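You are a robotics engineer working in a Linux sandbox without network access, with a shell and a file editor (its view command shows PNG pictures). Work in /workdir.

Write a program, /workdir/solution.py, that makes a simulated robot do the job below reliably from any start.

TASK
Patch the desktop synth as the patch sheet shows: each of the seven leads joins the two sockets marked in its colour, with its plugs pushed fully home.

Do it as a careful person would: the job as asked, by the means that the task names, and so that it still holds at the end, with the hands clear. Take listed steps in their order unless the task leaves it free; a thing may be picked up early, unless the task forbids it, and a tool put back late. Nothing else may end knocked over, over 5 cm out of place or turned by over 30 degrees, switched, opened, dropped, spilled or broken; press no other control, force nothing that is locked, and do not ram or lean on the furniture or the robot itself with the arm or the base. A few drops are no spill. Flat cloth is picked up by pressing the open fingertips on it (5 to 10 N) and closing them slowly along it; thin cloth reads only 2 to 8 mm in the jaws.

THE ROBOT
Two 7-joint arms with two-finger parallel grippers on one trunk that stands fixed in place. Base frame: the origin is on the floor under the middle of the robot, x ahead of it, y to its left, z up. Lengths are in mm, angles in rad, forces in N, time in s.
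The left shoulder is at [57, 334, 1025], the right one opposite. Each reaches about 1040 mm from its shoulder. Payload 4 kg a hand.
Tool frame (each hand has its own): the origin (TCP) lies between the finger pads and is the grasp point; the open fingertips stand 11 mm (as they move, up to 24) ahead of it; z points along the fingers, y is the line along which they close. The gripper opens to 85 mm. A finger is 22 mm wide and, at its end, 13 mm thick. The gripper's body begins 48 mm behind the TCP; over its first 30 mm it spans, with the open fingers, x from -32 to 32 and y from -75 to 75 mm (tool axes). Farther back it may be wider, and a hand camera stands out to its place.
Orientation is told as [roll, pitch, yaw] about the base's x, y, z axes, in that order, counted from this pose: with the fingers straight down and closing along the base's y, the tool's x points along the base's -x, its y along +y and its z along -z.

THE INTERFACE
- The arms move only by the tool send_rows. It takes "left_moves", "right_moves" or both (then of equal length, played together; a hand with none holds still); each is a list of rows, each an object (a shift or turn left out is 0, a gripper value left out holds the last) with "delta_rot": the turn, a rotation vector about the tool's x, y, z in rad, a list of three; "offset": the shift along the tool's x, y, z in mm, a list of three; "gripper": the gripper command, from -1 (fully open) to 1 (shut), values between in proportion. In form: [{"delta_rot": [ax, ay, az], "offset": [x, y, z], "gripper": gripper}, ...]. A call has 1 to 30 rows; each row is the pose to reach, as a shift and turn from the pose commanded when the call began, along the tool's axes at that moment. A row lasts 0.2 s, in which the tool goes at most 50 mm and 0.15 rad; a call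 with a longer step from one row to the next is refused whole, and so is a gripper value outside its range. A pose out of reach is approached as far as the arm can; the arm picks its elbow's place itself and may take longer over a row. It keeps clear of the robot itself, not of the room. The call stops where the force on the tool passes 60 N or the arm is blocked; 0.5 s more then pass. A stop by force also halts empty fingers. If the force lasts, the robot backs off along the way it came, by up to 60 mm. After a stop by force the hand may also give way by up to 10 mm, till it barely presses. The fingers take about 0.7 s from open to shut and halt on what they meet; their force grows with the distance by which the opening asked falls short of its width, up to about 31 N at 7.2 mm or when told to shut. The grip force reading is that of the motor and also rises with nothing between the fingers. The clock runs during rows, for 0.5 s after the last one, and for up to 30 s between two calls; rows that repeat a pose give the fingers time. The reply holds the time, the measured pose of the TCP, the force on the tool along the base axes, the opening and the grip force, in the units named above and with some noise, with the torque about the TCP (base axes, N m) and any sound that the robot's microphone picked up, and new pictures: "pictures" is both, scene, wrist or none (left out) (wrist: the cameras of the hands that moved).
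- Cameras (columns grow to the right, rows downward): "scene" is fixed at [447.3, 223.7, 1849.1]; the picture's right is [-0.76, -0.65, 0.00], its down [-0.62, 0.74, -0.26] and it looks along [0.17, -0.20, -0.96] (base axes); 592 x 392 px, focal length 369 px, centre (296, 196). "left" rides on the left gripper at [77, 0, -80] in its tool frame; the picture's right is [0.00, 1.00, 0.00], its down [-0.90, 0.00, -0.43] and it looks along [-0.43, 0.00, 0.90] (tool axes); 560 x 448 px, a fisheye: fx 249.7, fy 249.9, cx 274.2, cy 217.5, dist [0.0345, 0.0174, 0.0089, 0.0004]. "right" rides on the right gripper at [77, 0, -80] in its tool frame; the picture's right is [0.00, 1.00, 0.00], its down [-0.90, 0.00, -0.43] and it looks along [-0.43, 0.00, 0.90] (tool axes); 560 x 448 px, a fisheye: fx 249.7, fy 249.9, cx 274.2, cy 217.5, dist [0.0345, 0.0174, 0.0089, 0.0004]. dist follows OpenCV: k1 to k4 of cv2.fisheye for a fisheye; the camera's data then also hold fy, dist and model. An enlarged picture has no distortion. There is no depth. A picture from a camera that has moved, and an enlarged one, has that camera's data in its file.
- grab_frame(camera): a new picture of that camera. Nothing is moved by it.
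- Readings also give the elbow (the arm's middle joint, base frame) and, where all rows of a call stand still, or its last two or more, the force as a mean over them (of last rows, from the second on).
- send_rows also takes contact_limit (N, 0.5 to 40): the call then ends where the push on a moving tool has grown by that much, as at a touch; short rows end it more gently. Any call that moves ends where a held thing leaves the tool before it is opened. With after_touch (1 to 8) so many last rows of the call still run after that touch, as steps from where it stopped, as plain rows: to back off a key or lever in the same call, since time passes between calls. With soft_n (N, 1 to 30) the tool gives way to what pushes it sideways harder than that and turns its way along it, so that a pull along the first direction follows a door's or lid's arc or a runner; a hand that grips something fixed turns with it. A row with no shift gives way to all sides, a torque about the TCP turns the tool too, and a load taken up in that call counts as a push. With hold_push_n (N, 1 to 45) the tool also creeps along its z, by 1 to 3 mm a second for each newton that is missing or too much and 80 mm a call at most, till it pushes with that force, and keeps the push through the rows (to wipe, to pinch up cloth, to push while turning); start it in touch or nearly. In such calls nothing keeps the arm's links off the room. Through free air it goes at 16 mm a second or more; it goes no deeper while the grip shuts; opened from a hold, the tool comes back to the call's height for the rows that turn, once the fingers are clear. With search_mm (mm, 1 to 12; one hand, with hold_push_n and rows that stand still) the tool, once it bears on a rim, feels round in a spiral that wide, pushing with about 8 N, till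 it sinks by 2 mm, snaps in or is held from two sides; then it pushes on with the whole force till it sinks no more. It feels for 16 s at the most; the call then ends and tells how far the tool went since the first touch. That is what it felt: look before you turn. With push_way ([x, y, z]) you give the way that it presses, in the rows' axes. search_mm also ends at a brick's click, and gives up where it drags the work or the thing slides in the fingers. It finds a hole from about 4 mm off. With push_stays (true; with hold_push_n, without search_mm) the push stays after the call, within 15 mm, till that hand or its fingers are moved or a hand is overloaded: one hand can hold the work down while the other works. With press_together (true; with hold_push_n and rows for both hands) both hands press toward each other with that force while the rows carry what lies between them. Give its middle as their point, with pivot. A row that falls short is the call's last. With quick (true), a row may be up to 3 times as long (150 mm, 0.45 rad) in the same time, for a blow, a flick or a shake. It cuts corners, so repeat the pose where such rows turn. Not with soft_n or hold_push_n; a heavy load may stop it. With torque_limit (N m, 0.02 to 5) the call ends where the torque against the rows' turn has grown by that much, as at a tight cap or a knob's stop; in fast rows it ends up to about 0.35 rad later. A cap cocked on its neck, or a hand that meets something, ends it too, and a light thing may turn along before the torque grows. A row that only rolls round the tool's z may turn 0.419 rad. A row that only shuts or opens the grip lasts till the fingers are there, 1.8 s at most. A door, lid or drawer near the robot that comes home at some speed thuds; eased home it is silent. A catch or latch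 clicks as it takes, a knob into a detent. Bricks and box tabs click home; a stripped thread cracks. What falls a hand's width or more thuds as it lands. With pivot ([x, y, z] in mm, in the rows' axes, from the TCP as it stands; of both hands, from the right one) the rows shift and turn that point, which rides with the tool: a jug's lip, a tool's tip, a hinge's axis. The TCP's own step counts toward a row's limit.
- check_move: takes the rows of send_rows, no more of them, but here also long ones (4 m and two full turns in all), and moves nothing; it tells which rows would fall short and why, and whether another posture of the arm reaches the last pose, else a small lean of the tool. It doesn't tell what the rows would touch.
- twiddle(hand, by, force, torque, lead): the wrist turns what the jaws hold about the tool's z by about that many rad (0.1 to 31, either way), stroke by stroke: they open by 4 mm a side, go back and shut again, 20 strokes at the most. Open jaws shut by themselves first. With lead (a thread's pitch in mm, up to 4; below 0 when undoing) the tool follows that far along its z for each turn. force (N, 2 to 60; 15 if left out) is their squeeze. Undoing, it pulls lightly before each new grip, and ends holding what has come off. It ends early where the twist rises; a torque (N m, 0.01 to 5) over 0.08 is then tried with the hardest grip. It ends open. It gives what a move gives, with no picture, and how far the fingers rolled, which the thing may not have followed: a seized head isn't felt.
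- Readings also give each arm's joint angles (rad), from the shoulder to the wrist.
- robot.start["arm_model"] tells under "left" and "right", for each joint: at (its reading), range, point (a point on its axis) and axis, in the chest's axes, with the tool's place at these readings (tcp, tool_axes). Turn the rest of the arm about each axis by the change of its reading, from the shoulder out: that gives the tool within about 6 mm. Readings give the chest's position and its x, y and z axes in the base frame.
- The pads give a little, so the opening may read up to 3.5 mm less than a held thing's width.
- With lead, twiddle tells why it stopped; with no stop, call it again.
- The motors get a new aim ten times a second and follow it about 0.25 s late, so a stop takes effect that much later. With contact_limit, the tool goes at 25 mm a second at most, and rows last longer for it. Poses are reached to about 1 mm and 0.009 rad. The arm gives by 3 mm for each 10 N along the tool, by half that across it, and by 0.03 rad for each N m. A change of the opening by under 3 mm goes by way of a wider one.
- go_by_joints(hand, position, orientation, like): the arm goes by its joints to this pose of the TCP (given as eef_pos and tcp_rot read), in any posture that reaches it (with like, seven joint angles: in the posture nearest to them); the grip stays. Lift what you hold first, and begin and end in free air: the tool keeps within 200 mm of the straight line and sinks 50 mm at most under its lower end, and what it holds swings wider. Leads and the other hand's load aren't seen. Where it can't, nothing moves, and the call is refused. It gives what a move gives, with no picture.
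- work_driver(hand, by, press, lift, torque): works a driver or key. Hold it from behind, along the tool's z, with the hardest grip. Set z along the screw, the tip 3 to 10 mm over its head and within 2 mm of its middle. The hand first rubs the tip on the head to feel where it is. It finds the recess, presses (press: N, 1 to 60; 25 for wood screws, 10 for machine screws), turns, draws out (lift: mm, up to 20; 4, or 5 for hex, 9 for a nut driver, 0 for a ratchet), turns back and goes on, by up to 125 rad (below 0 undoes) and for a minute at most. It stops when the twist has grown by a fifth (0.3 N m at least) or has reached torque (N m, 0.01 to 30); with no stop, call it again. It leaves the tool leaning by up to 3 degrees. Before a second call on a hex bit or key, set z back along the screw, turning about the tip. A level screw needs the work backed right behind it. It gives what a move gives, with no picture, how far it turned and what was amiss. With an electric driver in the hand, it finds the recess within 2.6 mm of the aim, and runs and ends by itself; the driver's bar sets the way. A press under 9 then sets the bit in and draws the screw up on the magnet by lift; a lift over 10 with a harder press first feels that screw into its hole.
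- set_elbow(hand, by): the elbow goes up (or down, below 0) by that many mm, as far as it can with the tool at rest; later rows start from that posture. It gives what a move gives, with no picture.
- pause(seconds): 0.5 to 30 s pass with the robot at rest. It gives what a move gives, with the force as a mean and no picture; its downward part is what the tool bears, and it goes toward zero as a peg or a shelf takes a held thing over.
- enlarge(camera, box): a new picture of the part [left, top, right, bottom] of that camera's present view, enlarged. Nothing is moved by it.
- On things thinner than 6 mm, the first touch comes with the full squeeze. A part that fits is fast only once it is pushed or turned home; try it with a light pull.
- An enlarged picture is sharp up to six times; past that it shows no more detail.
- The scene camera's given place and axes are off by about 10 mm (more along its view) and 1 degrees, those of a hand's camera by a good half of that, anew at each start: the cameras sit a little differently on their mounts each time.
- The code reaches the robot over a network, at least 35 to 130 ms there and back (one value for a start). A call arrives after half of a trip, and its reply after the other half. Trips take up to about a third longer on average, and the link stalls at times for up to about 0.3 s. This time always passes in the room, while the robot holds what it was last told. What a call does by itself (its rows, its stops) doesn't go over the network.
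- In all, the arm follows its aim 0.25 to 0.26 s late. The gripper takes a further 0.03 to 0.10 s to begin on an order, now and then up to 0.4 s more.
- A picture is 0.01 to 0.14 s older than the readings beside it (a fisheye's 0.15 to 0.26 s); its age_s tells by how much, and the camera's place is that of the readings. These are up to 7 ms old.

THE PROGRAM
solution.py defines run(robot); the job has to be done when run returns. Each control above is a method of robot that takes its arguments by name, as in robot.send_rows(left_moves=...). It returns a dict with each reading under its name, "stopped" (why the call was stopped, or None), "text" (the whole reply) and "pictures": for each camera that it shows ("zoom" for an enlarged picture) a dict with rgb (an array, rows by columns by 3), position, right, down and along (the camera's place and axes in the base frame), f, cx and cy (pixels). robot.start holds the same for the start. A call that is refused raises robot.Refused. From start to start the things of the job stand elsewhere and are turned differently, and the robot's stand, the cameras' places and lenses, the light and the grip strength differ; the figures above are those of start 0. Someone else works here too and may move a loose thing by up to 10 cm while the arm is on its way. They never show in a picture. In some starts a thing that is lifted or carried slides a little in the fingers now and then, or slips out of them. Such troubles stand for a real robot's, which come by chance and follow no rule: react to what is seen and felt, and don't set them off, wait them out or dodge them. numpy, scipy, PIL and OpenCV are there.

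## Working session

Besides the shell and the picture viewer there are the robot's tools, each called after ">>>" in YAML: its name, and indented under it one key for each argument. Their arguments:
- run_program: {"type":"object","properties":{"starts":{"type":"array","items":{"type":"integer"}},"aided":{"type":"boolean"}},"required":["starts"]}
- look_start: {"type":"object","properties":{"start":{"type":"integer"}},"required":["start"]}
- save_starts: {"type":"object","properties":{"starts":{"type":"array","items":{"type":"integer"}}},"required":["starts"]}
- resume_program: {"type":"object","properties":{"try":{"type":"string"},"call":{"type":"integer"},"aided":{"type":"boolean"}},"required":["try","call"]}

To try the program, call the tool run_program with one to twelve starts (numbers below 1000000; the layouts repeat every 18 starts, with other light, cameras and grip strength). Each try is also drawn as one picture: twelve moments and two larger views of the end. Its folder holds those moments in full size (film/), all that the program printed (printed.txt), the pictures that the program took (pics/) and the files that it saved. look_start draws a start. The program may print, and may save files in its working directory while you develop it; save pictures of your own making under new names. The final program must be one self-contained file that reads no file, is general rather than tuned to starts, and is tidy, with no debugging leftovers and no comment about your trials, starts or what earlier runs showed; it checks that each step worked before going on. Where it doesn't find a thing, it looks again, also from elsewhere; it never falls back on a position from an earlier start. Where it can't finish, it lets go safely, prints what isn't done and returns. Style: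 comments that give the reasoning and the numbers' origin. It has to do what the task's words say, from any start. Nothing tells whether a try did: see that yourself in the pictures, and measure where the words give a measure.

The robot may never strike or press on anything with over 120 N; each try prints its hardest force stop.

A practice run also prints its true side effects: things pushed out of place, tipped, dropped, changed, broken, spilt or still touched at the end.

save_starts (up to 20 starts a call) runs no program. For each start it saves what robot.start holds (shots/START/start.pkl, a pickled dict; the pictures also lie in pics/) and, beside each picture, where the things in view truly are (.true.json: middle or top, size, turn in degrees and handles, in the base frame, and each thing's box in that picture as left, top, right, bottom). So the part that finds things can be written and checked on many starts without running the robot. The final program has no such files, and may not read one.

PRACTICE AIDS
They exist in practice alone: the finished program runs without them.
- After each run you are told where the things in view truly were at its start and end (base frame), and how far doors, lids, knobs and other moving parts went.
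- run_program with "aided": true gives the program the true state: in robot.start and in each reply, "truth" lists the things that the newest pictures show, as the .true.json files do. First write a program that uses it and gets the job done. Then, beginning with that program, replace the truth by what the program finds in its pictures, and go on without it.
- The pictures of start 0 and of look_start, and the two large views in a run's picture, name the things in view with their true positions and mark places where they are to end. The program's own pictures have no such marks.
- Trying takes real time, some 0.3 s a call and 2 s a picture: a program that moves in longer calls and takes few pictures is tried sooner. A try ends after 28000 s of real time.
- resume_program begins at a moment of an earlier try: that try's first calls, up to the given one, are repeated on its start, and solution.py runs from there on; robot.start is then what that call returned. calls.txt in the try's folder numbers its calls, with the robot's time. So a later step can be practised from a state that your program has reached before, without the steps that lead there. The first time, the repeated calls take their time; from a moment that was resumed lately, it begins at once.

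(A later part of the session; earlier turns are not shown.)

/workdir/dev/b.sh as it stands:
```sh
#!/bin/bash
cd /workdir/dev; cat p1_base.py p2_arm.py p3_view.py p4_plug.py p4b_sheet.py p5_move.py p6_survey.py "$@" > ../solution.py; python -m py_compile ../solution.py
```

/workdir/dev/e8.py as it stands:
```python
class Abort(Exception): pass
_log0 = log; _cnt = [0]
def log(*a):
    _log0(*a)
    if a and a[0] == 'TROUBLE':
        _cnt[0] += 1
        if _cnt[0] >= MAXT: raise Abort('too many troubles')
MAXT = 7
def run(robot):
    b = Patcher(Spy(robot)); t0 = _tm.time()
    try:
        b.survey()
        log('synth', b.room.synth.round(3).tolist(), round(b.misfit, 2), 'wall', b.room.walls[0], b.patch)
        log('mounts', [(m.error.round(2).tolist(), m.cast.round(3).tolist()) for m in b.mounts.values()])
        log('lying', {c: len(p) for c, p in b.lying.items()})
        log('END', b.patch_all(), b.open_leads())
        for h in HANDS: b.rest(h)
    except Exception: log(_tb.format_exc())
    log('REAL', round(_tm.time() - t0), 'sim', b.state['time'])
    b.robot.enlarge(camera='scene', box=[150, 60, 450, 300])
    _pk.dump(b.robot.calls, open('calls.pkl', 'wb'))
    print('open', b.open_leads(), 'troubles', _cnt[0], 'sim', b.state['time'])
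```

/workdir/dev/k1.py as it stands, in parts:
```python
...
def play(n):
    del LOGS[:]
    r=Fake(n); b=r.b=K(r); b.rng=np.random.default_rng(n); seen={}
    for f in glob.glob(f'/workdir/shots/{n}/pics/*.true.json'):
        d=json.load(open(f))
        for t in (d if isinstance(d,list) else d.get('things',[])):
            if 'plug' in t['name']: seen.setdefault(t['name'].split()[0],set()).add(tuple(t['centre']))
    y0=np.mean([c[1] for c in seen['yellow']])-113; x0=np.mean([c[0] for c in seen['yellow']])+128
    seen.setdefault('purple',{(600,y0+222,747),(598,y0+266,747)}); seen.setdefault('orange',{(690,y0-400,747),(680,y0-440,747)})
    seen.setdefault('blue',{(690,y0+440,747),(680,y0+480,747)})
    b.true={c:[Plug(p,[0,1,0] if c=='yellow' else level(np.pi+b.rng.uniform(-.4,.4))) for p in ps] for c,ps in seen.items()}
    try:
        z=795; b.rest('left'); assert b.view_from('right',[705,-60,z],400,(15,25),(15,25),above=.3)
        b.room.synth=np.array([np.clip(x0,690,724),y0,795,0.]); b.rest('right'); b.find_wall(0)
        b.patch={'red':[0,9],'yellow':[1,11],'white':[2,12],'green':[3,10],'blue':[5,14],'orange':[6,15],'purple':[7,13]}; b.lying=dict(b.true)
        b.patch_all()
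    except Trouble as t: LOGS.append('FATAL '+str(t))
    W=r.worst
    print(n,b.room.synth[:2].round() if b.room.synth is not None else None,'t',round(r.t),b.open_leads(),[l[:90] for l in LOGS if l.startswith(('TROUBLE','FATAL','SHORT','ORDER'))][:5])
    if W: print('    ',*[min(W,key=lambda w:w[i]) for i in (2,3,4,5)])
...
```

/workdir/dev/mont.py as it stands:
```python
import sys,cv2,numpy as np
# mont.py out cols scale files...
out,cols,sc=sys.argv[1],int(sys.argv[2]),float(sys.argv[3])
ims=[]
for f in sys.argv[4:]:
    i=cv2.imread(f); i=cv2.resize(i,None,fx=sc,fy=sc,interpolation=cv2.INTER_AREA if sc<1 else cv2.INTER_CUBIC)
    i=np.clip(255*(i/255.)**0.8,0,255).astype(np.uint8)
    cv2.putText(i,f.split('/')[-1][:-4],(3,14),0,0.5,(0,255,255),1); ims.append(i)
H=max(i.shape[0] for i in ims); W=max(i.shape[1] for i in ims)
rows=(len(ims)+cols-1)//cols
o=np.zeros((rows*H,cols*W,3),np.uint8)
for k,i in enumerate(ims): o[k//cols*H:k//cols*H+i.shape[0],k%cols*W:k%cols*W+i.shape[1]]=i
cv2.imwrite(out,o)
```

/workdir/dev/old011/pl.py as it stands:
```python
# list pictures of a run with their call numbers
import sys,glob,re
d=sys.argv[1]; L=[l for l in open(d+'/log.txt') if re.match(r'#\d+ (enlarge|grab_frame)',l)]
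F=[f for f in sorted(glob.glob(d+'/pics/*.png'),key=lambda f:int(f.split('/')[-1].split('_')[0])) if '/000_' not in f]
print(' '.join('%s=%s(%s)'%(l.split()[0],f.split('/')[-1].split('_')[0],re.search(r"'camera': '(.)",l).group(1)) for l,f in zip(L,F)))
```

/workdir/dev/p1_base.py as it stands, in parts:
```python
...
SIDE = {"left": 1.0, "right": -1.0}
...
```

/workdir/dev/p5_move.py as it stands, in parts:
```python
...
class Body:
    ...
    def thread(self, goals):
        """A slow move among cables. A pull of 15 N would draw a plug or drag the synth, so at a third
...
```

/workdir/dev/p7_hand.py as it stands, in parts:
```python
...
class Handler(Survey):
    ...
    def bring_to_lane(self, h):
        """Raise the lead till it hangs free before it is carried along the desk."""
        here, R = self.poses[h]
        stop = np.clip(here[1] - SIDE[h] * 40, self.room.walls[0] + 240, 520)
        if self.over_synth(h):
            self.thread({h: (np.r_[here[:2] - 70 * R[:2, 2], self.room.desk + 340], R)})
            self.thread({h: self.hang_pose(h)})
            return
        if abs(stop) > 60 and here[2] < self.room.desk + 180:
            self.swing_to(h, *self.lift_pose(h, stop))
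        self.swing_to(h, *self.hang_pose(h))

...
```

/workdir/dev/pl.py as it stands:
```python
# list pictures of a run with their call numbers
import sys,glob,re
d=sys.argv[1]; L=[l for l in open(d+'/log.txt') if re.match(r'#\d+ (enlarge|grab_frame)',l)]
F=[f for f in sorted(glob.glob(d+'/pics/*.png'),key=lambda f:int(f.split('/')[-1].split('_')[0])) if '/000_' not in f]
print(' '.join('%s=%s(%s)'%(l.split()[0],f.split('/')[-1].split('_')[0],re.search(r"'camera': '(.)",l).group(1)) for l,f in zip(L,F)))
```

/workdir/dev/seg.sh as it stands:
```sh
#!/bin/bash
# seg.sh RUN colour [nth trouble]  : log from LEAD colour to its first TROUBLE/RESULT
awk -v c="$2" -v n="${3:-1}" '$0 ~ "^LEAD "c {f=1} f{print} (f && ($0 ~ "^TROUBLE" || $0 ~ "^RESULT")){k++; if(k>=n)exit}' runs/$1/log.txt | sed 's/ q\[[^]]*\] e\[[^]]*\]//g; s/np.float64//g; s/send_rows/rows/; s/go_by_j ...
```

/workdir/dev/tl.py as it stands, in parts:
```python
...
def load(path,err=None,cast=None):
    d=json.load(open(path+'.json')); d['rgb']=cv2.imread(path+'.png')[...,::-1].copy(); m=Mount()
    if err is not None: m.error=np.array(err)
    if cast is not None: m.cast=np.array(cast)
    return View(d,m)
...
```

```bash
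cd /workdir/dev; (OMP_NUM_THREADS=1 python k1.py 1 2 3 4 5 6 7 > /tmp/a.txt 2>&1 &) ; OMP_NUM_THREADS=1 python k1.py 9 10 11 13 14 15 16 17 > /tmp/b.txt 2>&1; sleep 5; cat /tmp/a.txt /tmp/b.txt
```

```text
1 [ 715. -122.] t 785 [] ["ORDER ('yellow', 'green', 'orange', 'blue', 'purple', 'white', 'red')"]
     ('sink', 'left', 33, 103, 0.72, 0.77) ('release_to_dangle', 'left', 218, 48, 1.04, 1.49) ('release_to_dangle', 'left', 248, 119, 0.32, 0.72) ('grip', 'right', 45, 491, 0.43, 0.56)
2 [697. -22.] t 775 [] ["ORDER ('yellow', 'green', 'white', 'orange', 'blue', 'purple', 'red')"]
     ('pick', 'right', 31, 310, 0.5, 1.36) ('release_to_dangle', 'left', 223, 49, 0.94, 1.36) ('release_to_dangle', 'left', 248, 119, 0.36, 0.81) ('grip', 'left', 69, 425, 0.44, 0.57)
3 [698. -26.] t 781 [] ["ORDER ('yellow', 'green', 'blue', 'white', 'orange', 'purple', 'red')"]
     ('sink', 'left', 36, 98, 0.76, 1.27) ('release_to_dangle', 'left', 228, 47, 1.0, 1.4) ('pick', 'right', 61, 437, 0.31, 0.79) ('grip', 'right', 37, 453, 0.52, 0.74)
4 [698. -84.] t 794 [] ["ORDER ('yellow', 'green', 'blue', 'white', 'orange', 'purple', 'red')"]
     ('pick', 'left', 16, 450, 0.52, 0.56) ('release_to_dangle', 'left', 222, 43, 1.04, 1.49) ('release_to_dangle', 'right', 248, 119, 0.35, 0.8) ('grip', 'left', 49, 396, 0.41, 0.48)
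5 [708.  -6.] t 778 [] ["ORDER ('yellow', 'green', 'blue', 'white', 'orange', 'purple', 'red')"]
     ('pick', 'left', 30, 302, 0.49, 1.35) ('release_to_dangle', 'left', 223, 47, 0.96, 1.45) ('release_to_dangle', 'left', 248, 119, 0.33, 0.75) ('release_to_dangle', 'left', 248, 119, 0.33, 0.75)
6 [695. -16.] t 768 [] ["ORDER ('yellow', 'green', 'white', 'orange', 'blue', 'purple', 'red')"]
     ('pick', 'right', 15, 268, 0.44, 1.35) ('release_to_dangle', 'left', 228, 49, 1.0, 1.41) ('pick', 'right', 91, 329, 0.26, 1.03) ('pick', 'left', 185, 504, 0.42, 0.53)
7 [694. -66.] t 772 ['green'] ["ORDER ('green', 'yellow', 'white', 'orange', 'blue', 'purple', 'red')", 'TROUBLE green no plug of the lead can be grasped where it lies t 18.7', 'TROUBLE green no plug of the lead can be grasped where it lies t 21.2', 'TROUBLE green no plug of the lead can be grasped where it lies t 23.5', 'TROUBLE green no plug of the lead can be grasped where it lies t 25.8']
     ('pick', 'right', 20, 328, 0.53, 1.35) ('release_to_dangle', 'left', 218, 48, 0.98, 1.55) ('pick', 'right', 60, 447, 0.28, 0.75) ('grip', 'right', 35, 470, 0.5, 0.69)
9 [ 700. -240.] t 44 ['red', 'yellow', 'white', 'green', 'blue', 'orange', 'purple'] ["ORDER ('yellow', 'green', 'white', 'orange', 'blue', 'purple', 'red')", 'TROUBLE yellow the left hand has no clear posture at [ 577. -114. 1090.] t 36.7', 'TROUBLE yellow the left hand has no clear posture at [ 577. -114. 1090.] t 37.5', 'TROUBLE yellow the left hand has no clear posture at [ 577. -114. 1090.] t 38.3', 'TROUBLE yellow the left hand has no clear posture at [ 577. -114. 1090.] t 39.1']
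     ('pick', 'left', 65, 150, 0.68, 0.71) ('pick', 'left', 94, 147, 0.64, 0.68) ('pick', 'left', 155, 161, 0.51, 0.55) ('pick', 'left', 155, 161, 0.51, 0.55)
10 [ 710. -102.] t 784 [] ["ORDER ('yellow', 'green', 'white', 'orange', 'blue', 'purple', 'red')"]
     ('pick', 'right', 30, 192, 0.38, 1.39) ('release_to_dangle', 'left', 223, 51, 0.74, 1.45) ('pick', 'left', 94, 444, 0.23, 0.44) ('pick', 'left', 94, 444, 0.23, 0.44)
11 [705.   7.] t 771 [] ["ORDER ('yellow', 'green', 'blue', 'white', 'orange', 'purple', 'red')"]
     ('sink', 'left', 34, 345, 0.99, 1.54) ('release_to_dangle', 'left', 221, 47, 0.72, 1.15) ('pick', 'right', 61, 420, 0.28, 0.83) ('grip', 'left', 128, 462, 0.45, 0.61)
13 [ 724. -306.] t 1014 ['white', 'green', 'blue', 'orange', 'purple'] ["ORDER ('green', 'yellow', 'white', 'orange', 'blue', 'purple', 'red')", 'TROUBLE green the green lead was not found t 42.8', 'TROUBLE green the green lead was not found t 65.2', 'TROUBLE green the green lead was not found t 87.8', 'TROUBLE green the green lead was not found t 110.3']
     ('sink', 'left', 38, 105, 0.64, 0.76) ('release_to_dangle', 'left', 229, 43, 1.06, 1.47) ('release_to_dangle', 'right', 248, 80, 0.3, 0.66) ('plug_in', 'left', 92, 77, 0.51, 0.62)
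14 [ 700. -129.] t 794 [] ["ORDER ('yellow', 'green', 'white', 'orange', 'blue', 'purple', 'red')"]
     ('sink', 'left', 34, 97, 0.9, 1.41) ('release_to_dangle', 'left', 223, 38, 1.03, 1.48) ('pick', 'left', 185, 463, 0.24, 0.77) ('grip', 'right', 40, 517, 0.43, 0.53)
15 [705.  26.] t 772 [] ["ORDER ('yellow', 'green', 'white', 'orange', 'blue', 'purple', 'red')"]
     ('pick', 'left', 30, 480, 0.59, 0.62) ('release_to_dangle', 'left', 227, 46, 0.93, 1.34) ('bring_to_lane', 'right', 107, 280, 0.31, 1.11) ('grip', 'left', 78, 449, 0.44, 0.57)
16 [704. -82.] t 785 [] ["ORDER ('green', 'yellow', 'white', 'orange', 'blue', 'purple', 'red')"]
     ('pick', 'right', 24, 260, 0.41, 1.38) ('release_to_dangle', 'left', 218, 42, 1.01, 1.52) ('pick', 'right', 135, 290, 0.32, 1.28) ('pick', 'left', 185, 512, 0.56, 0.59)
17 [ 698. -162.] t 763 ['green'] ["ORDER ('yellow', 'green', 'white', 'orange', 'blue', 'purple', 'red')", 'TROUBLE green no plug of the lead can be grasped where it lies t 125.5', 'TROUBLE green no plug of the lead can be grasped where it lies t 128.1', 'TROUBLE green no plug of the lead can be grasped where it lies t 130.4', 'TROUBLE green no plug of the lead can be grasped where it lies t 132.7']
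     ('sink', 'left', 29, 111, 0.69, 0.72) ('release_to_dangle', 'left', 213, 49, 0.89, 1.3) ('pick', 'left', 185, 449, 0.19, 0.53) ('pick', 'right', 65, 511, 0.43, 0.52)
```

```bash
cd /workdir/dev; python - <<'EOF'
def sub(path, old, new, count=1):
    s = open(path).read()
    assert old in s, (path, old[:60])
    open(path, 'w').write(s.replace(old, new, count))
sub('k1.py', """y0=np.mean([c[1] for c in seen['yellow']])-113;""", """ym=lambda c:np.mean([k[1] for k in seen[c]]); y0=min((ym('yellow')-113,ym('yellow')+113),key=lambda y:abs(y-(ym('red')+ym('green'))/2+50)); sg=np.sign(ym('yellow')-y0);""")
sub('k1.py', "[0,1,0] if c", "[0,sg,0] if c")
sub('p7_hand.py', "if abs(stop) > 60 and here[2]", "if SIDE[h] * stop > 40 and here[2]")
EOF
./b.sh p7_hand.py p8_job.py dbg.py e8.py; (OMP_NUM_THREADS=1 python k1.py 7 9 > /tmp/a.txt 2>&1 &) ; OMP_NUM_THREADS=1 python k1.py 13 17 > /tmp/b.txt 2>&1; sleep 5; cat /tmp/a.txt /tmp/b.txt
```

```text
13 [724. -80.] t 784 [] ["ORDER ('yellow', 'green', 'orange', 'blue', 'white', 'purple', 'red')"]
     ('pick', 'right', 27, 488, 0.61, 0.75) ('release_to_dangle', 'left', 223, 49, 1.01, 1.41) ('release_to_dangle', 'left', 248, 118, 0.3, 0.68) ('grip', 'right', 82, 488, 0.37, 0.41)
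17 [ 698. -162.] t 763 ['green'] ["ORDER ('yellow', 'green', 'white', 'orange', 'blue', 'purple', 'red')", 'TROUBLE green no plug of the lead can be grasped where it lies t 124.3', 'TROUBLE green no plug of the lead can be grasped where it lies t 126.9', 'TROUBLE green no plug of the lead can be grasped where it lies t 129.2', 'TROUBLE green no plug of the lead can be grasped where it lies t 131.5']
     ('sink', 'left', 29, 111, 0.69, 0.72) ('release_to_dangle', 'left', 213, 49, 0.89, 1.3) ('pick', 'left', 185, 449, 0.19, 0.53) ('pick', 'right', 65, 511, 0.43, 0.52)
```

```bash
cd /workdir; cat /tmp/a.txt; python - <<'EOF'
import json,glob
for n in range(18):
    seen={}
    for f in glob.glob(f'/workdir/shots/{n}/pics/*.true.json'):
        d=json.load(open(f))
        for t in (d if isinstance(d,list) else d.get('things',[])):
            if 'plug' in t['name']: seen.setdefault(t['name'].split()[0],set()).add(tuple(int(v) for v in t['centre'][:2]))
    print(n,{k:sorted(v) for k,v in seen.items() if k in('yellow','green','red')})
EOF
```

```text
7 [694. -66.] t 772 ['green'] ["ORDER ('green', 'yellow', 'white', 'orange', 'blue', 'purple', 'red')", 'TROUBLE green no plug of the lead can be grasped where it lies t 18.7', 'TROUBLE green no plug of the lead can be grasped where it lies t 21.2', 'TROUBLE green no plug of the lead can be grasped where it lies t 23.5', 'TROUBLE green no plug of the lead can be grasped where it lies t 25.8']
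     ('pick', 'right', 20, 328, 0.53, 1.35) ('release_to_dangle', 'left', 218, 48, 0.98, 1.55) ('pick', 'right', 60, 447, 0.28, 0.75) ('grip', 'right', 35, 470, 0.5, 0.69)
9 [ 700. -240.] t 732 ['white', 'orange'] ["ORDER ('yellow', 'green', 'white', 'orange', 'blue', 'purple', 'red')", 'TROUBLE white no plug of the lead can be grasped where it lies t 234.0', 'TROUBLE white no plug of the lead can be grasped where it lies t 236.5', 'TROUBLE white no plug of the lead can be grasped where it lies t 238.8', 'TROUBLE white no plug of the lead can be grasped where it lies t 241.1']
     ('sink', 'left', 23, 114, 0.57, 0.61) ('release_to_dangle', 'left', 231, 39, 1.01, 1.49) ('pick', 'left', 176, 291, 0.3, 0.97) ('plug_in', 'left', 91, 79, 0.44, 0.48)
0 {'red': [(699, 175), (703, 236)], 'yellow': [(551, -46), (594, -39)], 'green': [(595, -309), (596, -353)]}
1 {'red': [(635, 144), (639, 187)], 'yellow': [(566, -15), (608, -4)], 'green': [(586, -379), (588, -335)]}
2 {'red': [(707, 340), (725, 300)], 'yellow': [(547, 90), (591, 91)], 'green': [(608, -255), (609, -211)]}
3 {'red': [(625, 291), (632, 248)], 'yellow': [(548, 84), (592, 89)], 'green': [(571, -237), (572, -193)]}
4 {'red': [(712, 195), (722, 238)], 'yellow': [(548, 25), (591, 34)], 'green': [(592, -306), (593, -350)]}
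5 {'red': [(641, 302), (656, 343)], 'yellow': [(558, 107), (602, 107)], 'green': [(635, -256), (638, -212)]}
6 {'red': [(701, 398), (716, 356)], 'yellow': [(545, 96), (589, 97)], 'green': [(603, -173), (604, -217)]}
7 {'red': [(680, 389), (702, 351)], 'yellow': [(544, 49), (587, 44)], 'green': [(613, -203), (616, -159)]}
8 {'red': [(650, 304), (652, 260)], 'yellow': [(556, 76), (599, 68)], 'green': [(566, -303), (584, -263)]}
9 {'red': [(653, 191), (658, 235)], 'yellow': [(550, -129), (594, -124)], 'green': [(583, -347), (600, -387)]}
10 {'red': [(736, 283), (739, 240)], 'yellow': [(562, 20), (602, 3)], 'green': [(574, -229), (587, -187)]}
11 {'red': [(588, 303), (596, 347)], 'yellow': [(555, 118), (599, 122)], 'green': [(637, -214), (640, -258)]}
12 {'red': [(689, 353), (692, 309)], 'yellow': [(555, 55), (599, 49)], 'green': [(566, -224), (573, -267)]}
13 {'red': [(576, 157), (583, 201)], 'yellow': [(576, -195), (620, -192)], 'green': [(575, -257), (576, -301)]}
14 {'red': [(619, 301), (622, 257)], 'yellow': [(552, -8), (593, -24)], 'green': [(569, -298), (570, -254)]}
15 {'red': [(710, 383), (722, 342)], 'yellow': [(555, 140), (599, 138)], 'green': [(584, -159), (587, -202)]}
16 {'red': [(669, 353), (669, 397)], 'yellow': [(556, 22), (596, 41)], 'green': [(570, -128), (572, -172)]}
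17 {'red': [(568, 209), (574, 252)], 'yellow': [(548, -45), (591, -53)], 'green': [(616, -360), (621, -317)]}
```

View /workdir/shots/17/pics/000_scene.png

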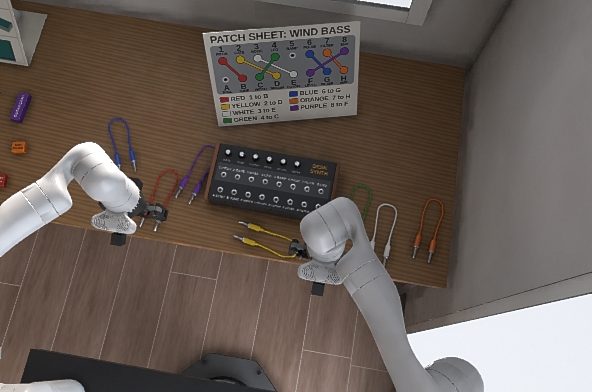

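>>> run_program:
  starts: [108,115,117,125]
  aided: true

```text
start 108: the program ran to its end; ended at 1298 s after 580 calls; force stops 0; side effects: synth red lead a is still touched; picture: runs/012_start108/film.png
truly, at the start (base frame, mm): red synth lead middle [798.0, 206.0, 747.0]; red synth plug middle [699.0, 175.0, 748.0], turned -64.0 degrees; red synth plug middle [703.0, 236.0, 747.0], turned -93.0 degrees; yellow synth lead middle [587.0, -139.0, 743.0]; yellow synth plug middle [551.0, -46.0, 747.0], turned 174.0 degrees; yellow synth plug middle [594.0, -39.0, 747.0], turned 68.0 degrees; white synth lead middle [831.0, -365.0, 743.0]; white synth plug middle [733.0, -385.0, 747.0], turned -96.0 degrees; white synth plug middle [734.0, -341.0, 747.0], turned 93.0 degrees; green synth lead middle [692.0, -317.0, 743.0]; green synth plug middle [596.0, -353.0, 747.0], turned -95.0 degrees; green synth plug middle [595.0, -309.0, 747.0], turned 125.0 degrees; blue synth lead middle [733.0, 456.0, 743.0]; blue synth plug middle [657.0, 391.0, 747.0], turned -83.0 degrees; blue synth plug middle [636.0, 430.0, 747.0], turned 135.0 degrees; orange synth lead middle [664.0, -422.0, 743.0]
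truly, at the end (base frame, mm): red synth lead middle [620.0, -40.0, 1070.0]; red synth plug middle [588.0, -84.0, 1113.0], turned 108.0 degrees; red synth plug middle [609.0, -20.0, 920.0], turned -134.0 degrees; yellow synth lead middle [749.0, -1.0, 830.0]; yellow synth plug middle [734.0, 43.0, 803.0], turned -122.0 degrees; yellow synth plug middle [691.0, -39.0, 803.0], turned 126.0 degrees; white synth lead middle [751.0, -48.0, 853.0]; white synth plug middle [692.0, -79.0, 803.0], turned 105.0 degrees; white synth plug middle [735.0, 3.0, 804.0], turned -61.0 degrees; green synth lead middle [746.0, -16.0, 830.0]; green synth plug middle [737.0, -37.0, 803.0], turned 101.0 degrees; green synth plug middle [689.0, 1.0, 803.0], turned -39.0 degrees; blue synth lead middle [750.0, -162.0, 866.0]; blue synth plug middle [695.0, -159.0, 803.0], turned 59.0 degrees; blue synth plug middle [740.0, -117.0, 803.0], turned -108.0 degrees; orange synth lead middle [683.0, -165.0, 847.0]
open ['red'] troubles 7 sim 1297.3

start 115: the program ran to its end; ended at 146 s after 62 calls; force stops 0; side effects: synth yellow lead a is still touched; picture: runs/012_start115/film.png
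truly, at the start (base frame, mm): red synth lead middle [777.0, 416.0, 743.0]; red synth plug middle [702.0, 351.0, 747.0], turned 163.0 degrees; red synth plug middle [680.0, 389.0, 747.0], turned -92.0 degrees; yellow synth lead middle [554.0, -51.0, 743.0]; yellow synth plug middle [544.0, 49.0, 747.0], turned 158.0 degrees; yellow synth plug middle [587.0, 44.0, 747.0], turned 52.0 degrees; white synth lead middle [712.0, -268.0, 743.0]; white synth plug middle [613.0, -284.0, 747.0], turned -115.0 degrees; white synth plug middle [616.0, -240.0, 747.0], turned 125.0 degrees; green synth lead middle [712.0, -186.0, 743.0]; green synth plug middle [613.0, -203.0, 747.0], turned -115.0 degrees; green synth plug middle [616.0, -159.0, 747.0], turned 125.0 degrees; blue synth lead middle [703.0, 456.0, 743.0]; blue synth plug middle [604.0, 471.0, 747.0], turned -144.0 degrees; blue synth plug middle [620.0, 512.0, 747.0], turned 90.0 degrees; orange synth lead middle [789.0, -347.0, 743.0]
truly, at the end (base frame, mm): red synth lead middle [777.0, 416.0, 743.0]; red synth plug middle [702.0, 351.0, 747.0], turned 163.0 degrees; red synth plug middle [680.0, 389.0, 747.0], turned -92.0 degrees; yellow synth lead middle [549.0, -46.0, 807.0]; yellow synth plug middle [545.0, 46.0, 867.0], turned 172.0 degrees; yellow synth plug middle [593.0, 44.0, 748.0], turned 171.0 degrees; white synth lead middle [712.0, -268.0, 743.0]; white synth plug middle [613.0, -284.0, 747.0], turned -115.0 degrees; white synth plug middle [616.0, -240.0, 747.0], turned 125.0 degrees; green synth lead middle [712.0, -186.0, 743.0]; green synth plug middle [613.0, -203.0, 747.0], turned -115.0 degrees; green synth plug middle [616.0, -159.0, 747.0], turned 125.0 degrees; blue synth lead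 middle [703.0, 456.0, 743.0]; blue synth plug middle [604.0, 471.0, 747.0], turned -144.0 degrees; blue synth plug middle [620.0, 512.0, 747.0], turned 90.0 degrees; orange synth lead middle [789.0, -347.0, 743.0]
open ['red', 'yellow', 'white', 'green', 'blue', 'orange', 'purple'] troubles 7 sim 145.0

start 117: the program ran to its end; ended at 1032 s after 473 calls; force stops 0; side effects: synth orange lead a is still touched; synth orange lead b is still touched; picture: runs/012_start117/film.png
truly, at the start (base frame, mm): red synth lead middle [752.0, 202.0, 743.0]; red synth plug middle [653.0, 191.0, 747.0], turned -116.0 degrees; red synth plug middle [658.0, 235.0, 747.0], turned 97.0 degrees; yellow synth lead middle [582.0, -224.0, 743.0]; yellow synth plug middle [550.0, -129.0, 747.0], turned 171.0 degrees; yellow synth plug middle [594.0, -124.0, 747.0], turned 65.0 degrees; white synth lead middle [822.0, -461.0, 743.0]; white synth plug middle [723.0, -445.0, 747.0], turned -134.0 degrees; white synth plug middle [740.0, -404.0, 747.0], turned 106.0 degrees; green synth lead middle [681.0, -328.0, 743.0]; green synth plug middle [600.0, -387.0, 747.0], turned -90.0 degrees; green synth plug middle [583.0, -347.0, 747.0], turned 154.0 degrees; blue synth lead middle [788.0, 318.0, 743.0]; blue synth plug middle [688.0, 319.0, 747.0], turned -124.0 degrees; blue synth plug middle [698.0, 361.0, 747.0], turned 95.0 degrees; orange synth lead middle [824.0, -540.0, 743.0]
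truly, at the end (base frame, mm): red synth lead middle [752.0, 202.0, 743.0]; red synth plug middle [653.0, 191.0, 747.0], turned -116.0 degrees; red synth plug middle [658.0, 235.0, 747.0], turned 97.0 degrees; yellow synth lead middle [723.0, -33.0, 826.0]; yellow synth plug middle [730.0, 11.0, 803.0], turned -135.0 degrees; yellow synth plug middle [672.0, -61.0, 803.0], turned 123.0 degrees; white synth lead middle [730.0, -84.0, 859.0]; white synth plug middle [666.0, -101.0, 803.0], turned 96.0 degrees; white synth plug middle [724.0, -29.0, 803.0], turned -88.0 degrees; green synth lead middle [730.0, -35.0, 828.0]; green synth plug middle [718.0, -69.0, 803.0], turned 97.0 degrees; green synth plug middle [678.0, -22.0, 803.0], turned -61.0 degrees; blue synth lead middle [703.0, -190.0, 816.0]; blue synth plug middle [654.0, -180.0, 803.0], turned 52.0 degrees; orange synth lead middle [694.0, -238.0, 940.0]; orange synth plug middle [700.0, -187.0, 809.0], turned -137.0 degrees
open ['red', 'orange', 'purple'] troubles 7 sim 1031.6

start 125: the program ran to its end; ended at 1294 s after 590 calls; force stops 0; side effects: none; picture: runs/012_start125/film.png
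truly, at the start (base frame, mm): red synth lead middle [667.0, 216.0, 743.0]; red synth plug middle [568.0, 209.0, 747.0], turned -118.0 degrees; red synth plug middle [574.0, 252.0, 747.0], turned 95.0 degrees; yellow synth lead middle [552.0, -145.0, 743.0]; yellow synth plug middle [548.0, -45.0, 747.0], turned 154.0 degrees; yellow synth plug middle [591.0, -53.0, 747.0], turned 48.0 degrees; white synth lead middle [672.0, -430.0, 743.0]; white synth plug middle [573.0, -443.0, 747.0], turned -117.0 degrees; white synth plug middle [577.0, -399.0, 747.0], turned 123.0 degrees; green synth lead middle [715.0, -349.0, 743.0]; green synth plug middle [616.0, -360.0, 747.0], turned -118.0 degrees; green synth plug middle [621.0, -317.0, 747.0], turned 122.0 degrees; blue synth lead middle [806.0, 392.0, 743.0]; blue synth plug middle [729.0, 328.0, 747.0], turned -84.0 degrees; blue synth plug middle [709.0, 367.0, 747.0], turned 134.0 degrees; orange synth lead middle [709.0, -560.0, 743.0]
truly, at the end (base frame, mm): red synth lead middle [724.0, 5.0, 870.0]; red synth plug middle [668.0, 7.0, 803.0], turned 57.0 degrees; red synth plug middle [715.0, 46.0, 803.0], turned -99.0 degrees; yellow synth lead middle [721.0, -12.0, 847.0]; yellow synth plug middle [714.0, 6.0, 803.0], turned -137.0 degrees; yellow synth plug middle [667.0, -73.0, 803.0], turned 124.0 degrees; white synth lead middle [728.0, -85.0, 861.0]; white synth plug middle [666.0, -113.0, 803.0], turned 106.0 degrees; white synth plug middle [714.0, -34.0, 803.0], turned -62.0 degrees; green synth lead middle [728.0, -36.0, 845.0]; green synth plug middle [713.0, -74.0, 803.0], turned 101.0 degrees; green synth plug middle [667.0, -33.0, 803.0], turned -59.0 degrees; blue synth lead middle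 [719.0, -201.0, 858.0]; blue synth plug middle [664.0, -193.0, 804.0], turned 57.0 degrees; blue synth plug middle [711.0, -154.0, 803.0], turned -112.0 degrees; orange synth lead middle [659.0, -195.0, 827.0]
open [] troubles 6 sim 1293.7
```

```bash
cd /workdir; for s in 108 115 117 125; do echo == $s; grep -E "^(LEAD|TROUBLE|SNAG|LOST|SYNTH|INSPECT|END|REAL|ORDER|synth|  synth check)|pop|thud" runs/012_start$s/log.txt | sed 's/ q\[[^]]*\] e\[[^]]*\]//g' | cut -c1-170; done
```

```text
== 108
synth [714.967, -58.647, 794.619, 0.039] 0.45 wall -569.6470974678296 {'red': [0, 9], 'yellow': [1, 11], 'white': [2, 12], 'green': [3, 10], 'blue': [5, 14], 'orange': [6
ORDER ('yellow', 'green', 'white', 'orange', 'blue', 'purple', 'red')
LEAD yellow {'left': 1, 'right': 11} t 99.4
  synth check right 0.74 14 [-0.486, 0.317, 0.0, -0.0] 0.6
TROUBLE yellow two pictures of the dangling yellow plug disagree t 148.2
LEAD green {'left': 10, 'right': 3} t 274.0
  synth check right 0.57 11 [-0.438, 0.42, 0.0, 0.0] 0.6
LEAD white {'left': 2, 'right': 12} t 409.9
  synth check right 0.57 11 [-0.217, 0.56, 0.0, 0.001] 0.7
LEAD orange {'left': 6, 'right': 15} t 558.4
  synth check right 0.53 10 [-0.671, 0.216, 0.0, 0.0] 0.8
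TROUBLE orange two pictures of the dangling orange plug disagree t 608.4
LEAD blue {'left': 5, 'right': 14} t 743.9
  synth check right 0.51 8 [-1.003, -0.015, 0.0, 0.001] 1.1
SNAG stopped in row 3 (right hand): the force on the tool changed by as much as was asked; the commanded pose now lies on the row's line, as far along as the tool got
LEAD purple {'left': 13, 'right': 7} t 915.2
  synth check right 0.47 6 [-0.584, -0.957, 0.0, 0.0] 1.2
TROUBLE purple the dangling purple plug moves away from the left hand t 1014.9
TROUBLE purple the dangling purple plug moves away from the left hand t 1062.6
TROUBLE purple the dangling purple plug moves away from the left hand t 1112.0
LEAD red {'left': 0, 'right': 9} t 1196.2
  synth check right 0.41 3 [-1.6, -0.6, 0.0, -0.0] 2.5
TROUBLE red two pictures of the dangling red plug disagree t 1279.0
TROUBLE red two pictures of the dangling red plug disagree t 1297.3
REAL 2335 sim 1297.3
== 115
synth [697.618, 55.142, 794.168, -0.064] 0.4 wall -467.85809613768777 {'red': [0, 9], 'yellow': [1, 11], 'white': [2, 12], 'green': [3, 10], 'blue': [5, 14], 'orange': [6
ORDER ('yellow', 'purple', 'green', 'blue', 'white', 'red', 'orange')
LEAD yellow {'left': 1, 'right': 11} t 99.5
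  synth check left 0.44 10 [0.394, 0.027, 0.0, -0.001] 0.6
TROUBLE yellow the right hand cannot go to [ 568.  -86. 1159.]: it found no way there; nothing moved t 133.6
TROUBLE yellow the right hand cannot go to [ 568.  -86. 1159.]: it found no way there; nothing moved t 135.5
TROUBLE yellow the right hand cannot go to [ 568.  -86. 1159.]: it found no way there; nothing moved t 137.3
TROUBLE yellow the right hand cannot go to [ 568.  -86. 1159.]: it found no way there; nothing moved t 139.4
TROUBLE yellow the right hand cannot go to [ 568.  -86. 1159.]: it found no way there; nothing moved t 141.3
TROUBLE yellow the right hand cannot go to [ 568.  -86. 1159.]: it found no way there; nothing moved t 143.1
TROUBLE yellow the right hand cannot go to [ 568.  -86. 1159.]: it found no way there; nothing moved t 145.0
REAL 193 sim 145.0
== 117
synth [702.95, -99.431, 794.248, -0.072] 0.34 wall -618.4309699470195 {'red': [0, 9], 'yellow': [1, 11], 'white': [2, 12], 'green': [3, 10], 'blue': [5, 14], 'orange': [6
ORDER ('yellow', 'green', 'blue', 'white', 'orange', 'purple', 'red')
LEAD yellow {'left': 1, 'right': 11} t 97.5
  synth check right 0.78 16 [-0.592, -0.193, 0.0, 0.001] 0.7
TROUBLE yellow two pictures of the dangling yellow plug disagree t 151.2
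LEAD green {'left': 10, 'right': 3} t 281.1
  synth check right 0.62 12 [-0.571, -0.644, 0.0, 0.001] 1.0
LEAD blue {'left': 5, 'right': 14} t 417.1
  synth check right 0.61 11 [-0.809, -0.543, 0.0, 0.002] 1.2
LEAD white {'left': 2, 'right': 12} t 557.5
  synth check right 0.55 9 [-0.522, -0.836, 0.0, 0.001] 1.1
TROUBLE white the white plug did not go into its socket t 731.4
  synth check left 0.56 7 [0.179, -0.044, 0.0, 0.004] 0.7
LEAD orange {'left': 6, 'right': 15} t 824.0
  synth check right 0.53 8 [-0.476, -0.882, 0.0, 0.004] 1.4
TROUBLE orange two pictures of the dangling orange plug disagree t 881.5
TROUBLE orange the plug does not come out of its socket t 1005.0
SNAG stopped in row 2 (left hand): the force on the tool changed by as much as was asked; the commanded pose now lies on the row's line, as far along as the tool got
SNAG stopped in row 2 (left hand): the force on the tool changed by as much as was asked; the commanded pose now lies on the row's line, as far along as the tool got
SNAG stopped in row 2 (left hand): the force on the tool changed by as much as was asked; the commanded pose now lies on the row's line, as far along as the tool got
SNAG stopped in row 1 (left hand): the force on the tool changed by as much as was asked; the commanded pose now lies on the row's line, as far along as the tool got
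TROUBLE orange stopped in row 1 (left hand): the force on the tool changed by as much as was asked; the commanded pose now lies on the row's line, as far along as the too
SNAG stopped in row 2 (left hand): the force on the tool changed by as much as was asked; the commanded pose now lies on the row's line, as far along as the tool got
SNAG stopped in row 2 (left hand): the force on the tool changed by as much as was asked; the commanded pose now lies on the row's line, as far along as the tool got
SNAG stopped in row 2 (left hand): the force on the tool changed by as much as was asked; the commanded pose now lies on the row's line, as far along as the tool got
SNAG stopped in row 2 (left hand): the force on the tool changed by as much as was asked; the commanded pose now lies on the row's line, as far along as the tool got
TROUBLE orange stopped in row 2 (left hand): the force on the tool changed by as much as was asked; the commanded pose now lies on the row's line, as far along as the too
SNAG stopped in row 2 (left hand): the force on the tool changed by as much as was asked; the commanded pose now lies on the row's line, as far along as the tool got
SNAG stopped in row 2 (left hand): the force on the tool changed by as much as was asked; the commanded pose now lies on the row's line, as far along as the tool got
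SNAG stopped in row 2 (left hand): the force on the tool changed by as much as was asked; the commanded pose now lies on the row's line, as far along as the tool got
SNAG stopped in row 2 (left hand): the force on the tool changed by as much as was asked; the commanded pose now lies on the row's line, as far along as the tool got
TROUBLE orange stopped in row 2 (left hand): the force on the tool changed by as much as was asked; the commanded pose now lies on the row's line, as far along as the too
REAL 2093 sim 1031.6
== 125
synth [688.969, -92.773, 795.496, -0.009] 0.3 wall -619.772807049821 {'red': [0, 9], 'yellow': [1, 11], 'white': [2, 12], 'green': [3, 10], 'blue': [5, 14], 'orange': [6,
ORDER ('yellow', 'green', 'orange', 'blue', 'purple', 'white', 'red')
LEAD yellow {'left': 1, 'right': 11} t 96.2
  synth check right 0.77 16 [0.333, 0.172, 0.0, -0.0] 0.4
TROUBLE yellow two pictures of the dangling yellow plug disagree t 144.3
LEAD green {'left': 10, 'right': 3} t 252.3
  synth check right 0.66 12 [0.321, 0.308, 0.0, 0.001] 0.6
LEAD orange {'left': 6, 'right': 15} t 394.9
  synth check right 0.66 11 [0.495, 0.145, 0.0, 0.001] 0.6
TROUBLE orange two pictures of the dangling orange plug disagree t 446.4
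TROUBLE orange the dangling orange plug moves away from the right hand t 504.3
LEAD blue {'left': 5, 'right': 14} t 613.2
  synth check right 0.63 9 [-0.352, 0.819, 0.0, 0.001] 1.0
LEAD purple {'left': 13, 'right': 7} t 782.5
  synth check right 0.56 7 [0.266, 0.317, 0.0, 0.001] 0.5
SNAG stopped in row 2 (right hand): the force on the tool changed by as much as was asked; the commanded pose now lies on the row's line, as far along as the tool got
SNAG stopped in row 1 (right hand): the force on the tool changed by as much as was asked; the commanded pose now lies on the row's line, as far along as the tool got
SNAG stopped in row 1 (right hand): the force on the tool changed by as much as was asked; the commanded pose now lies on the row's line, as far along as the tool got
SNAG stopped in row 2 (right hand): the force on the tool changed by as much as was asked; the commanded pose now lies on the row's line, as far along as the tool got
TROUBLE purple stopped in row 2 (right hand): the force on the tool changed by as much as was asked; the commanded pose now lies on the row's line, as far along as the to
LEAD white {'left': 2, 'right': 12} t 934.6
SNAG stopped in row 2 (right hand): the force on the tool changed by as much as was asked; the commanded pose now lies on the row's line, as far along as the tool got
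SNAG stopped in row 1 (right hand): the force on the tool changed by as much as was asked; the commanded pose now lies on the row's line, as far along as the tool got
SNAG stopped in row 1 (right hand): the force on the tool changed by as much as was asked; the commanded pose now lies on the row's line, as far along as the tool got
SNAG stopped in row 2 (right hand): the force on the tool changed by as much as was asked; the commanded pose now lies on the row's line, as far along as the tool got
TROUBLE white stopped in row 2 (right hand): the force on the tool changed by as much as was asked; the commanded pose now lies on the row's line, as far along as the too
SNAG stopped in row 2 (right hand): the force on the tool changed by as much as was asked; the commanded pose now lies on the row's line, as far along as the tool got
SNAG stopped in row 1 (right hand): the force on the tool changed by as much as was asked; the commanded pose now lies on the row's line, as far along as the tool got
SNAG stopped in row 1 (right hand): the force on the tool changed by as much as was asked; the commanded pose now lies on the row's line, as far along as the tool got
SNAG stopped in row 1 (right hand): the force on the tool changed by as much as was asked; the commanded pose now lies on the row's line, as far along as the tool got
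TROUBLE white stopped in row 1 (right hand): the force on the tool changed by as much as was asked; the commanded pose now lies on the row's line, as far along as the too
SNAG stopped in row 2 (right hand): the force on the tool changed by as much as was asked; the commanded pose now lies on the row's line, as far along as the tool got
  synth check right 0.53 5 [-0.728, -0.38, 0.0, -0.01] 2.2
LEAD red {'left': 0, 'right': 9} t 1118.6
  synth check right 0.51 4 [-0.247, 0.277, 0.0, -0.01] 1.7
  synth check right 0.51 2 [0.248, 0.305, 0.0, -0.009] 1.6
INSPECT doubts set() proud set() gone set()
END [] []
REAL 2404 sim 1293.7
```

```bash
cd /workdir; for s in 108 117 125; do echo == $s; grep -E "^(LEAD|TROUBLE|  hanging|  stereo|  moved)" runs/012_start$s/log.txt | grep -B4 "disagree" | cut -c1-330; done
```

```text
== 108
  hanging right [([623.0, -2.8, 943.5], [0.044, 0.12, -0.992], 1.0, 0.89), ([614.7, 160.2, 887.1], [0.299, -0.018, -0.954], 0.49, 0.45), ([591.6, 90.2, 984.1], [0.366, -0.097, -0.926], 0.45, 0.44)] T[587, 86, 1139]/61 T[624, 4, 922]/6
  hanging right [([623.1, -0.2, 940.8], [0.046, 0.108, -0.993], 1.0, 0.96), ([617.9, 13.4, 984.2], [0.343, 0.155, -0.926], 0.49, 0.26)] T[587, 86, 1139]/61 T[624, 4, 922]/6
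  hanging right [([599.6, 12.0, 932.2], [0.026, 0.098, -0.995], 0.95, 0.85), ([632.0, 14.5, 926.4], [0.065, 0.03, -0.997], 0.55, 0.49)] T[587, 86, 1139]/61 T[614, 12, 917]/8
  stereo 77.7
TROUBLE yellow two pictures of the dangling yellow plug disagree t 148.2
--
  hanging left [([622.9, 1.2, 944.3], [0.036, -0.119, -0.992], 1.0, 0.87), ([619.3, -76.0, 948.7], [0.461, 0.066, -0.885], 0.48, 0.3), ([606.1, -50.7, 1001.5], [0.472, -0.061, -0.879], 0.45, 0.29)] 
  hanging left [([623.1, -2.9, 940.4], [0.034, -0.099, -0.995], 1.0, 0.97), ([616.8, -37.9, 979.9], [0.414, 0.02, -0.91], 0.48, 0.29)] 
  hanging left [([595.5, -11.3, 933.1], [0.022, -0.125, -0.992], 0.95, 0.92), ([630.5, -12.5, 936.8], [0.044, -0.113, -0.993], 0.55, 0.41)] 
  stereo 95.9
TROUBLE orange two pictures of the dangling orange plug disagree t 608.4
--
  hanging left [([612.3, -22.0, 933.3], [-0.153, -0.145, -0.978], 1.0, 0.92), ([622.7, -37.0, 971.5], [0.02, 0.061, -0.998], 0.38, 0.33)] T[588, -84, 1113]/24 T[609, -20, 920]/12
  hanging left [([612.4, -21.0, 934.3], [-0.145, -0.188, -0.972], 1.0, 0.95), ([624.4, -60.2, 961.5], [0.013, 0.088, -0.996], 0.44, 0.3)] T[588, -84, 1113]/24 T[609, -20, 920]/12
  hanging left [([601.8, -1.5, 959.9], [-0.16, -0.153, -0.975], 1.0, 0.47), ([610.6, -16.8, 937.3], [-0.142, -0.154, -0.978], 0.55, 0.83)] T[588, -84, 1113]/24 T[609, -20, 920]/12
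  stereo 24.6
TROUBLE red two pictures of the dangling red plug disagree t 1279.0
  hanging left [([613.1, -25.0, 932.0], [-0.151, -0.136, -0.979], 1.0, 0.7), ([634.7, -102.5, 930.0], [0.092, 0.057, -0.994], 0.46, 0.32)] T[588, -84, 1113]/24 T[609, -20, 920]/12
  hanging left [([612.7, -22.1, 933.7], [-0.148, -0.159, -0.976], 1.0, 0.88)] T[588, -84, 1113]/24 T[609, -20, 920]/12
  hanging left [([604.0, -3.5, 957.6], [-0.165, -0.145, -0.976], 1.0, 0.47), ([611.1, -16.0, 938.5], [-0.141, -0.156, -0.978], 0.55, 0.86)] T[588, -84, 1113]/24 T[609, -20, 920]/12
  stereo 19.0
TROUBLE red two pictures of the dangling red plug disagree t 1297.3
== 117
  hanging right [([617.3, 1.4, 941.1], [0.045, 0.117, -0.992], 1.0, 0.97), ([618.0, 135.7, 881.8], [0.342, -0.085, -0.936], 0.51, 0.26), ([586.4, 117.0, 975.0], [0.423, -0.03, -0.906], 0.45, 0.39)] T[582, 85, 1140]/61 T[620, 5, 922]/6
  hanging right [([617.7, 2.3, 939.7], [0.048, 0.102, -0.994], 1.0, 1.0), ([615.8, -8.3, 997.7], [0.219, 0.226, -0.949], 0.48, 0.55)] T[582, 85, 1140]/61 T[618, 4, 921]/6
  hanging right [([593.0, 14.3, 930.5], [0.032, 0.101, -0.994], 0.95, 0.88), ([614.3, -3.2, 948.0], [0.049, 0.053, -0.997], 0.55, 0.24)] T[582, 85, 1140]/61 T[604, 14, 916]/7
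  stereo 82.1
TROUBLE yellow two pictures of the dangling yellow plug disagree t 151.2
--
  hanging left [([620.6, -0.4, 937.7], [0.044, -0.113, -0.993], 1.0, 0.94), ([603.0, -68.1, 976.5], [0.553, 0.106, -0.826], 0.49, 0.28), ([620.8, -129.2, 887.8], [0.502, 0.112, -0.857], 0.47, 0.5)] 
  hanging left [([620.5, -1.9, 936.2], [0.046, -0.103, -0.994], 1.0, 0.95), ([616.5, -101.7, 918.0], [0.534, 0.418, -0.735], 0.47, 0.44)] 
  hanging left [([604.7, -10.9, 933.3], [0.038, -0.21, -0.977], 1.0, 0.83), ([613.6, 6.7, 944.7], [0.057, -0.11, -0.992], 0.55, 0.47)] 
  stereo 45.9
TROUBLE orange two pictures of the dangling orange plug disagree t 881.5
== 125
  hanging right [([600.1, -1.1, 937.9], [0.05, 0.12, -0.992], 1.0, 0.92), ([571.8, 75.2, 999.1], [0.563, 0.04, -0.825], 0.5, 0.23), ([592.8, 31.7, 976.0], [0.412, -0.081, -0.907], 0.49, 0.28)] T[567, 85, 1135]/60 T[602, 4, 917]/6
  hanging right [([600.2, 0.8, 936.2], [0.051, 0.111, -0.993], 1.0, 0.96), ([597.4, 102.8, 916.1], [0.315, -0.092, -0.945], 0.49, 0.3)] T[567, 85, 1135]/60 T[602, 4, 917]/6
  hanging right [([595.4, 4.4, 933.8], [0.032, 0.106, -0.994], 0.95, 0.93), ([585.8, -21.9, 962.8], [0.057, 0.148, -0.987], 0.55, 0.44)] T[567, 85, 1135]/60 T[608, 0, 917]/6
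  stereo 13.3
TROUBLE yellow two pictures of the dangling yellow plug disagree t 144.3
--
  hanging left [([598.3, 0.5, 939.8], [0.039, -0.11, -0.993], 1.0, 0.79), ([568.7, -48.3, 1003.1], [0.322, 0.001, -0.947], 0.48, 0.33), ([592.6, -142.7, 875.5], [0.333, 0.028, -0.943], 0.47, 0.29)] 
  hanging left [([598.3, -1.1, 938.2], [0.036, -0.104, -0.994], 1.0, 0.97), ([590.5, -54.7, 954.9], [0.387, 0.015, -0.922], 0.46, 0.31)] 
  hanging left [([570.6, -11.2, 930.2], [0.022, -0.117, -0.993], 1.0, 0.91), ([614.9, -33.2, 887.9], [0.048, 0.18, -0.982], 0.55, 0.33)] 
  stereo 97.3
TROUBLE orange two pictures of the dangling orange plug disagree t 446.4
```

```bash
cd /workdir; dev/seg.sh 012_start108 yellow 1 200 | head -30; python dev/pl.py runs/012_start108 | cut -c1-700; ls runs/012_start108/pics | sed -n 1,12p; ls runs/012_start108/film
```

```text
LEAD yellow {'left': 1, 'right': 11} t 99.4
#38 joints t=106.1  | l [479.9, 240.7, 1060.1] F[-0.5, -0.1, 0.1] w85.0
  synth check right 0.74 14 [-0.486, 0.317, 0.0, -0.0] 0.6
#40 joints t=110.3  | l [577.9, -66.5, 960.6] F[0.3, 0.2, -1.3] w85.0
#42 rows t=112.7  | l [577.5, -66.7, 961.5] F[0.0, -0.1, 0.3] w36.2
#43 joints t=114.6  | l [552.2, -58.1, 884.9] F[0.9, -0.5, 0.4] w36.2
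#45 rows t=117.6  | l [554.3, -57.6, 785.7] F[-0.4, -0.3, -0.8] w36.2
#46 rows t=118.5  | l [551.7, -59.5, 787.2] F[0.5, -0.4, 0.2] w36.2
#47 rows t=120.0 {'contact_limit': 8} | l [554.5, -57.8, 765.0] F[-0.1, 0.1, 0.2] w36.2
#48 rows t=121.2  | l [553.9, -57.9, 764.5] F[-0.2, -0.2, 0.9] w14.1
#49 rows t=126.6 {'contact_limit': 5} | l [551.0, -58.3, 885.7] F[0.7, -0.3, 0.9] w14.1
#50 rows t=130.8  | l [587.4, 84.4, 1159.6] F[-0.1, -0.2, -0.5] w14.1
#51 joints t=134.7  | r [680.5, -115.1, 1115.7] F[-0.3, 0.5, 0.3] w85.2
  hanging right [([623.0, -2.8, 943.5], [0.044, 0.12, -0.992], 1.0, 0.89), ([614.7, 160.2, 887.1], [0.299, -0.018, -0.954], 0.49, 0.45), ([591.6, 90.2, 984.1], [0.366, -0.097, -0.926], 0.45, 0.44)] T[
  hanging right [([623.1, -0.2, 940.8], [0.046, 0.108, -0.993], 1.0, 0.96), ([617.9, 13.4, 984.2], [0.343, 0.155, -0.926], 0.49, 0.26)] T[587, 86, 1139]/61 T[624, 4, 922]/6
#56 rows t=143.2  | r [590.0, -44.2, 1076.6] F[0.1, -0.3, 0.1] w56.1
  hanging right [([599.6, 12.0, 932.2], [0.026, 0.098, -0.995], 0.95, 0.85), ([632.0, 14.5, 926.4], [0.065, 0.03, -0.997], 0.55, 0.49)] T[587, 86, 1139]/61 T[614, 12, 917]/8
  stereo 77.7
#58 rows t=146.6  | r [590.3, -44.6, 1076.3] F[-0.8, 0.0, -0.3] w56.1
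#59 rows t=148.2  | r [564.5, -79.4, 1131.1] F[-0.2, 0.4, 0.4] w56.5
TROUBLE yellow two pictures of the dangling yellow plug disagree t 148.2
#4=007(r) #6=009(r) #7=010(r) #9=013(r) #11=016(r) #13=018(r) #16=022(l) #17=023(l) #19=026(l) #21=028(l) #23=031(l) #26=035(r) #28=038(r) #29=039(r) #31=042(r) #32=043(r) #35=047(l) #37=050(l) #39=053(r) #41=055(l) #44=059(l) #53=071(r) #55=073(r) #57=076(r) #64=084(r) #66=086(r) #68=089(r) #70=091(r) #77=099(l) #79=102(l) #81=104(l) #83=106(l) #87=111(l) #91=116(l) #96=122(r) #106=134(l) #121=151(r) #124=154(r) #127=157(r) #138=170(l) #140=172(l) #142=174(l) #144=177(l) #151=184(r) #153=186(r) #155=189(r) #157=191(r) #161=195(l) #170=206(r) #179=216(r) #182=219(r) #185=222(r) #195=233(l) #197=235(l) #199=237(l) #201=239(l) #208=247(r) #210=249(r) #212=251(r) #214=253(r) #216=255(r) #220=26
000_left.json
000_left.png
000_right.json
000_right.png
000_scene.json
000_scene.png
007_zoom.json
007_zoom.png
009_zoom.json
009_zoom.png
010_right.json
010_right.png
00_0s.png
01_52s.png
02_90s.png
03_151s.png
04_219s.png
05_307s.png
06_440s.png
07_617s.png
08_805s.png
09_992s.png
10_1160s.png
11_1298s.png
```

```bash
cd /workdir; P=runs/012_start108/pics; ls $P | grep -E "^0(6|7|8|9)" | grep png | tr '\n' ' '; python dev/mont.py v/a.png 4 0.6 $P/071_zoom.png $P/076_zoom.png $P/084_zoom.png $P/089_zoom.png $P/091_zoom.png $P/099_zoom.png $P/104_zoom.png $P/106_zoom.png
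```

```text
071_zoom.png 073_zoom.png 076_zoom.png 084_zoom.png 086_zoom.png 089_zoom.png 091_zoom.png 099_zoom.png 
```

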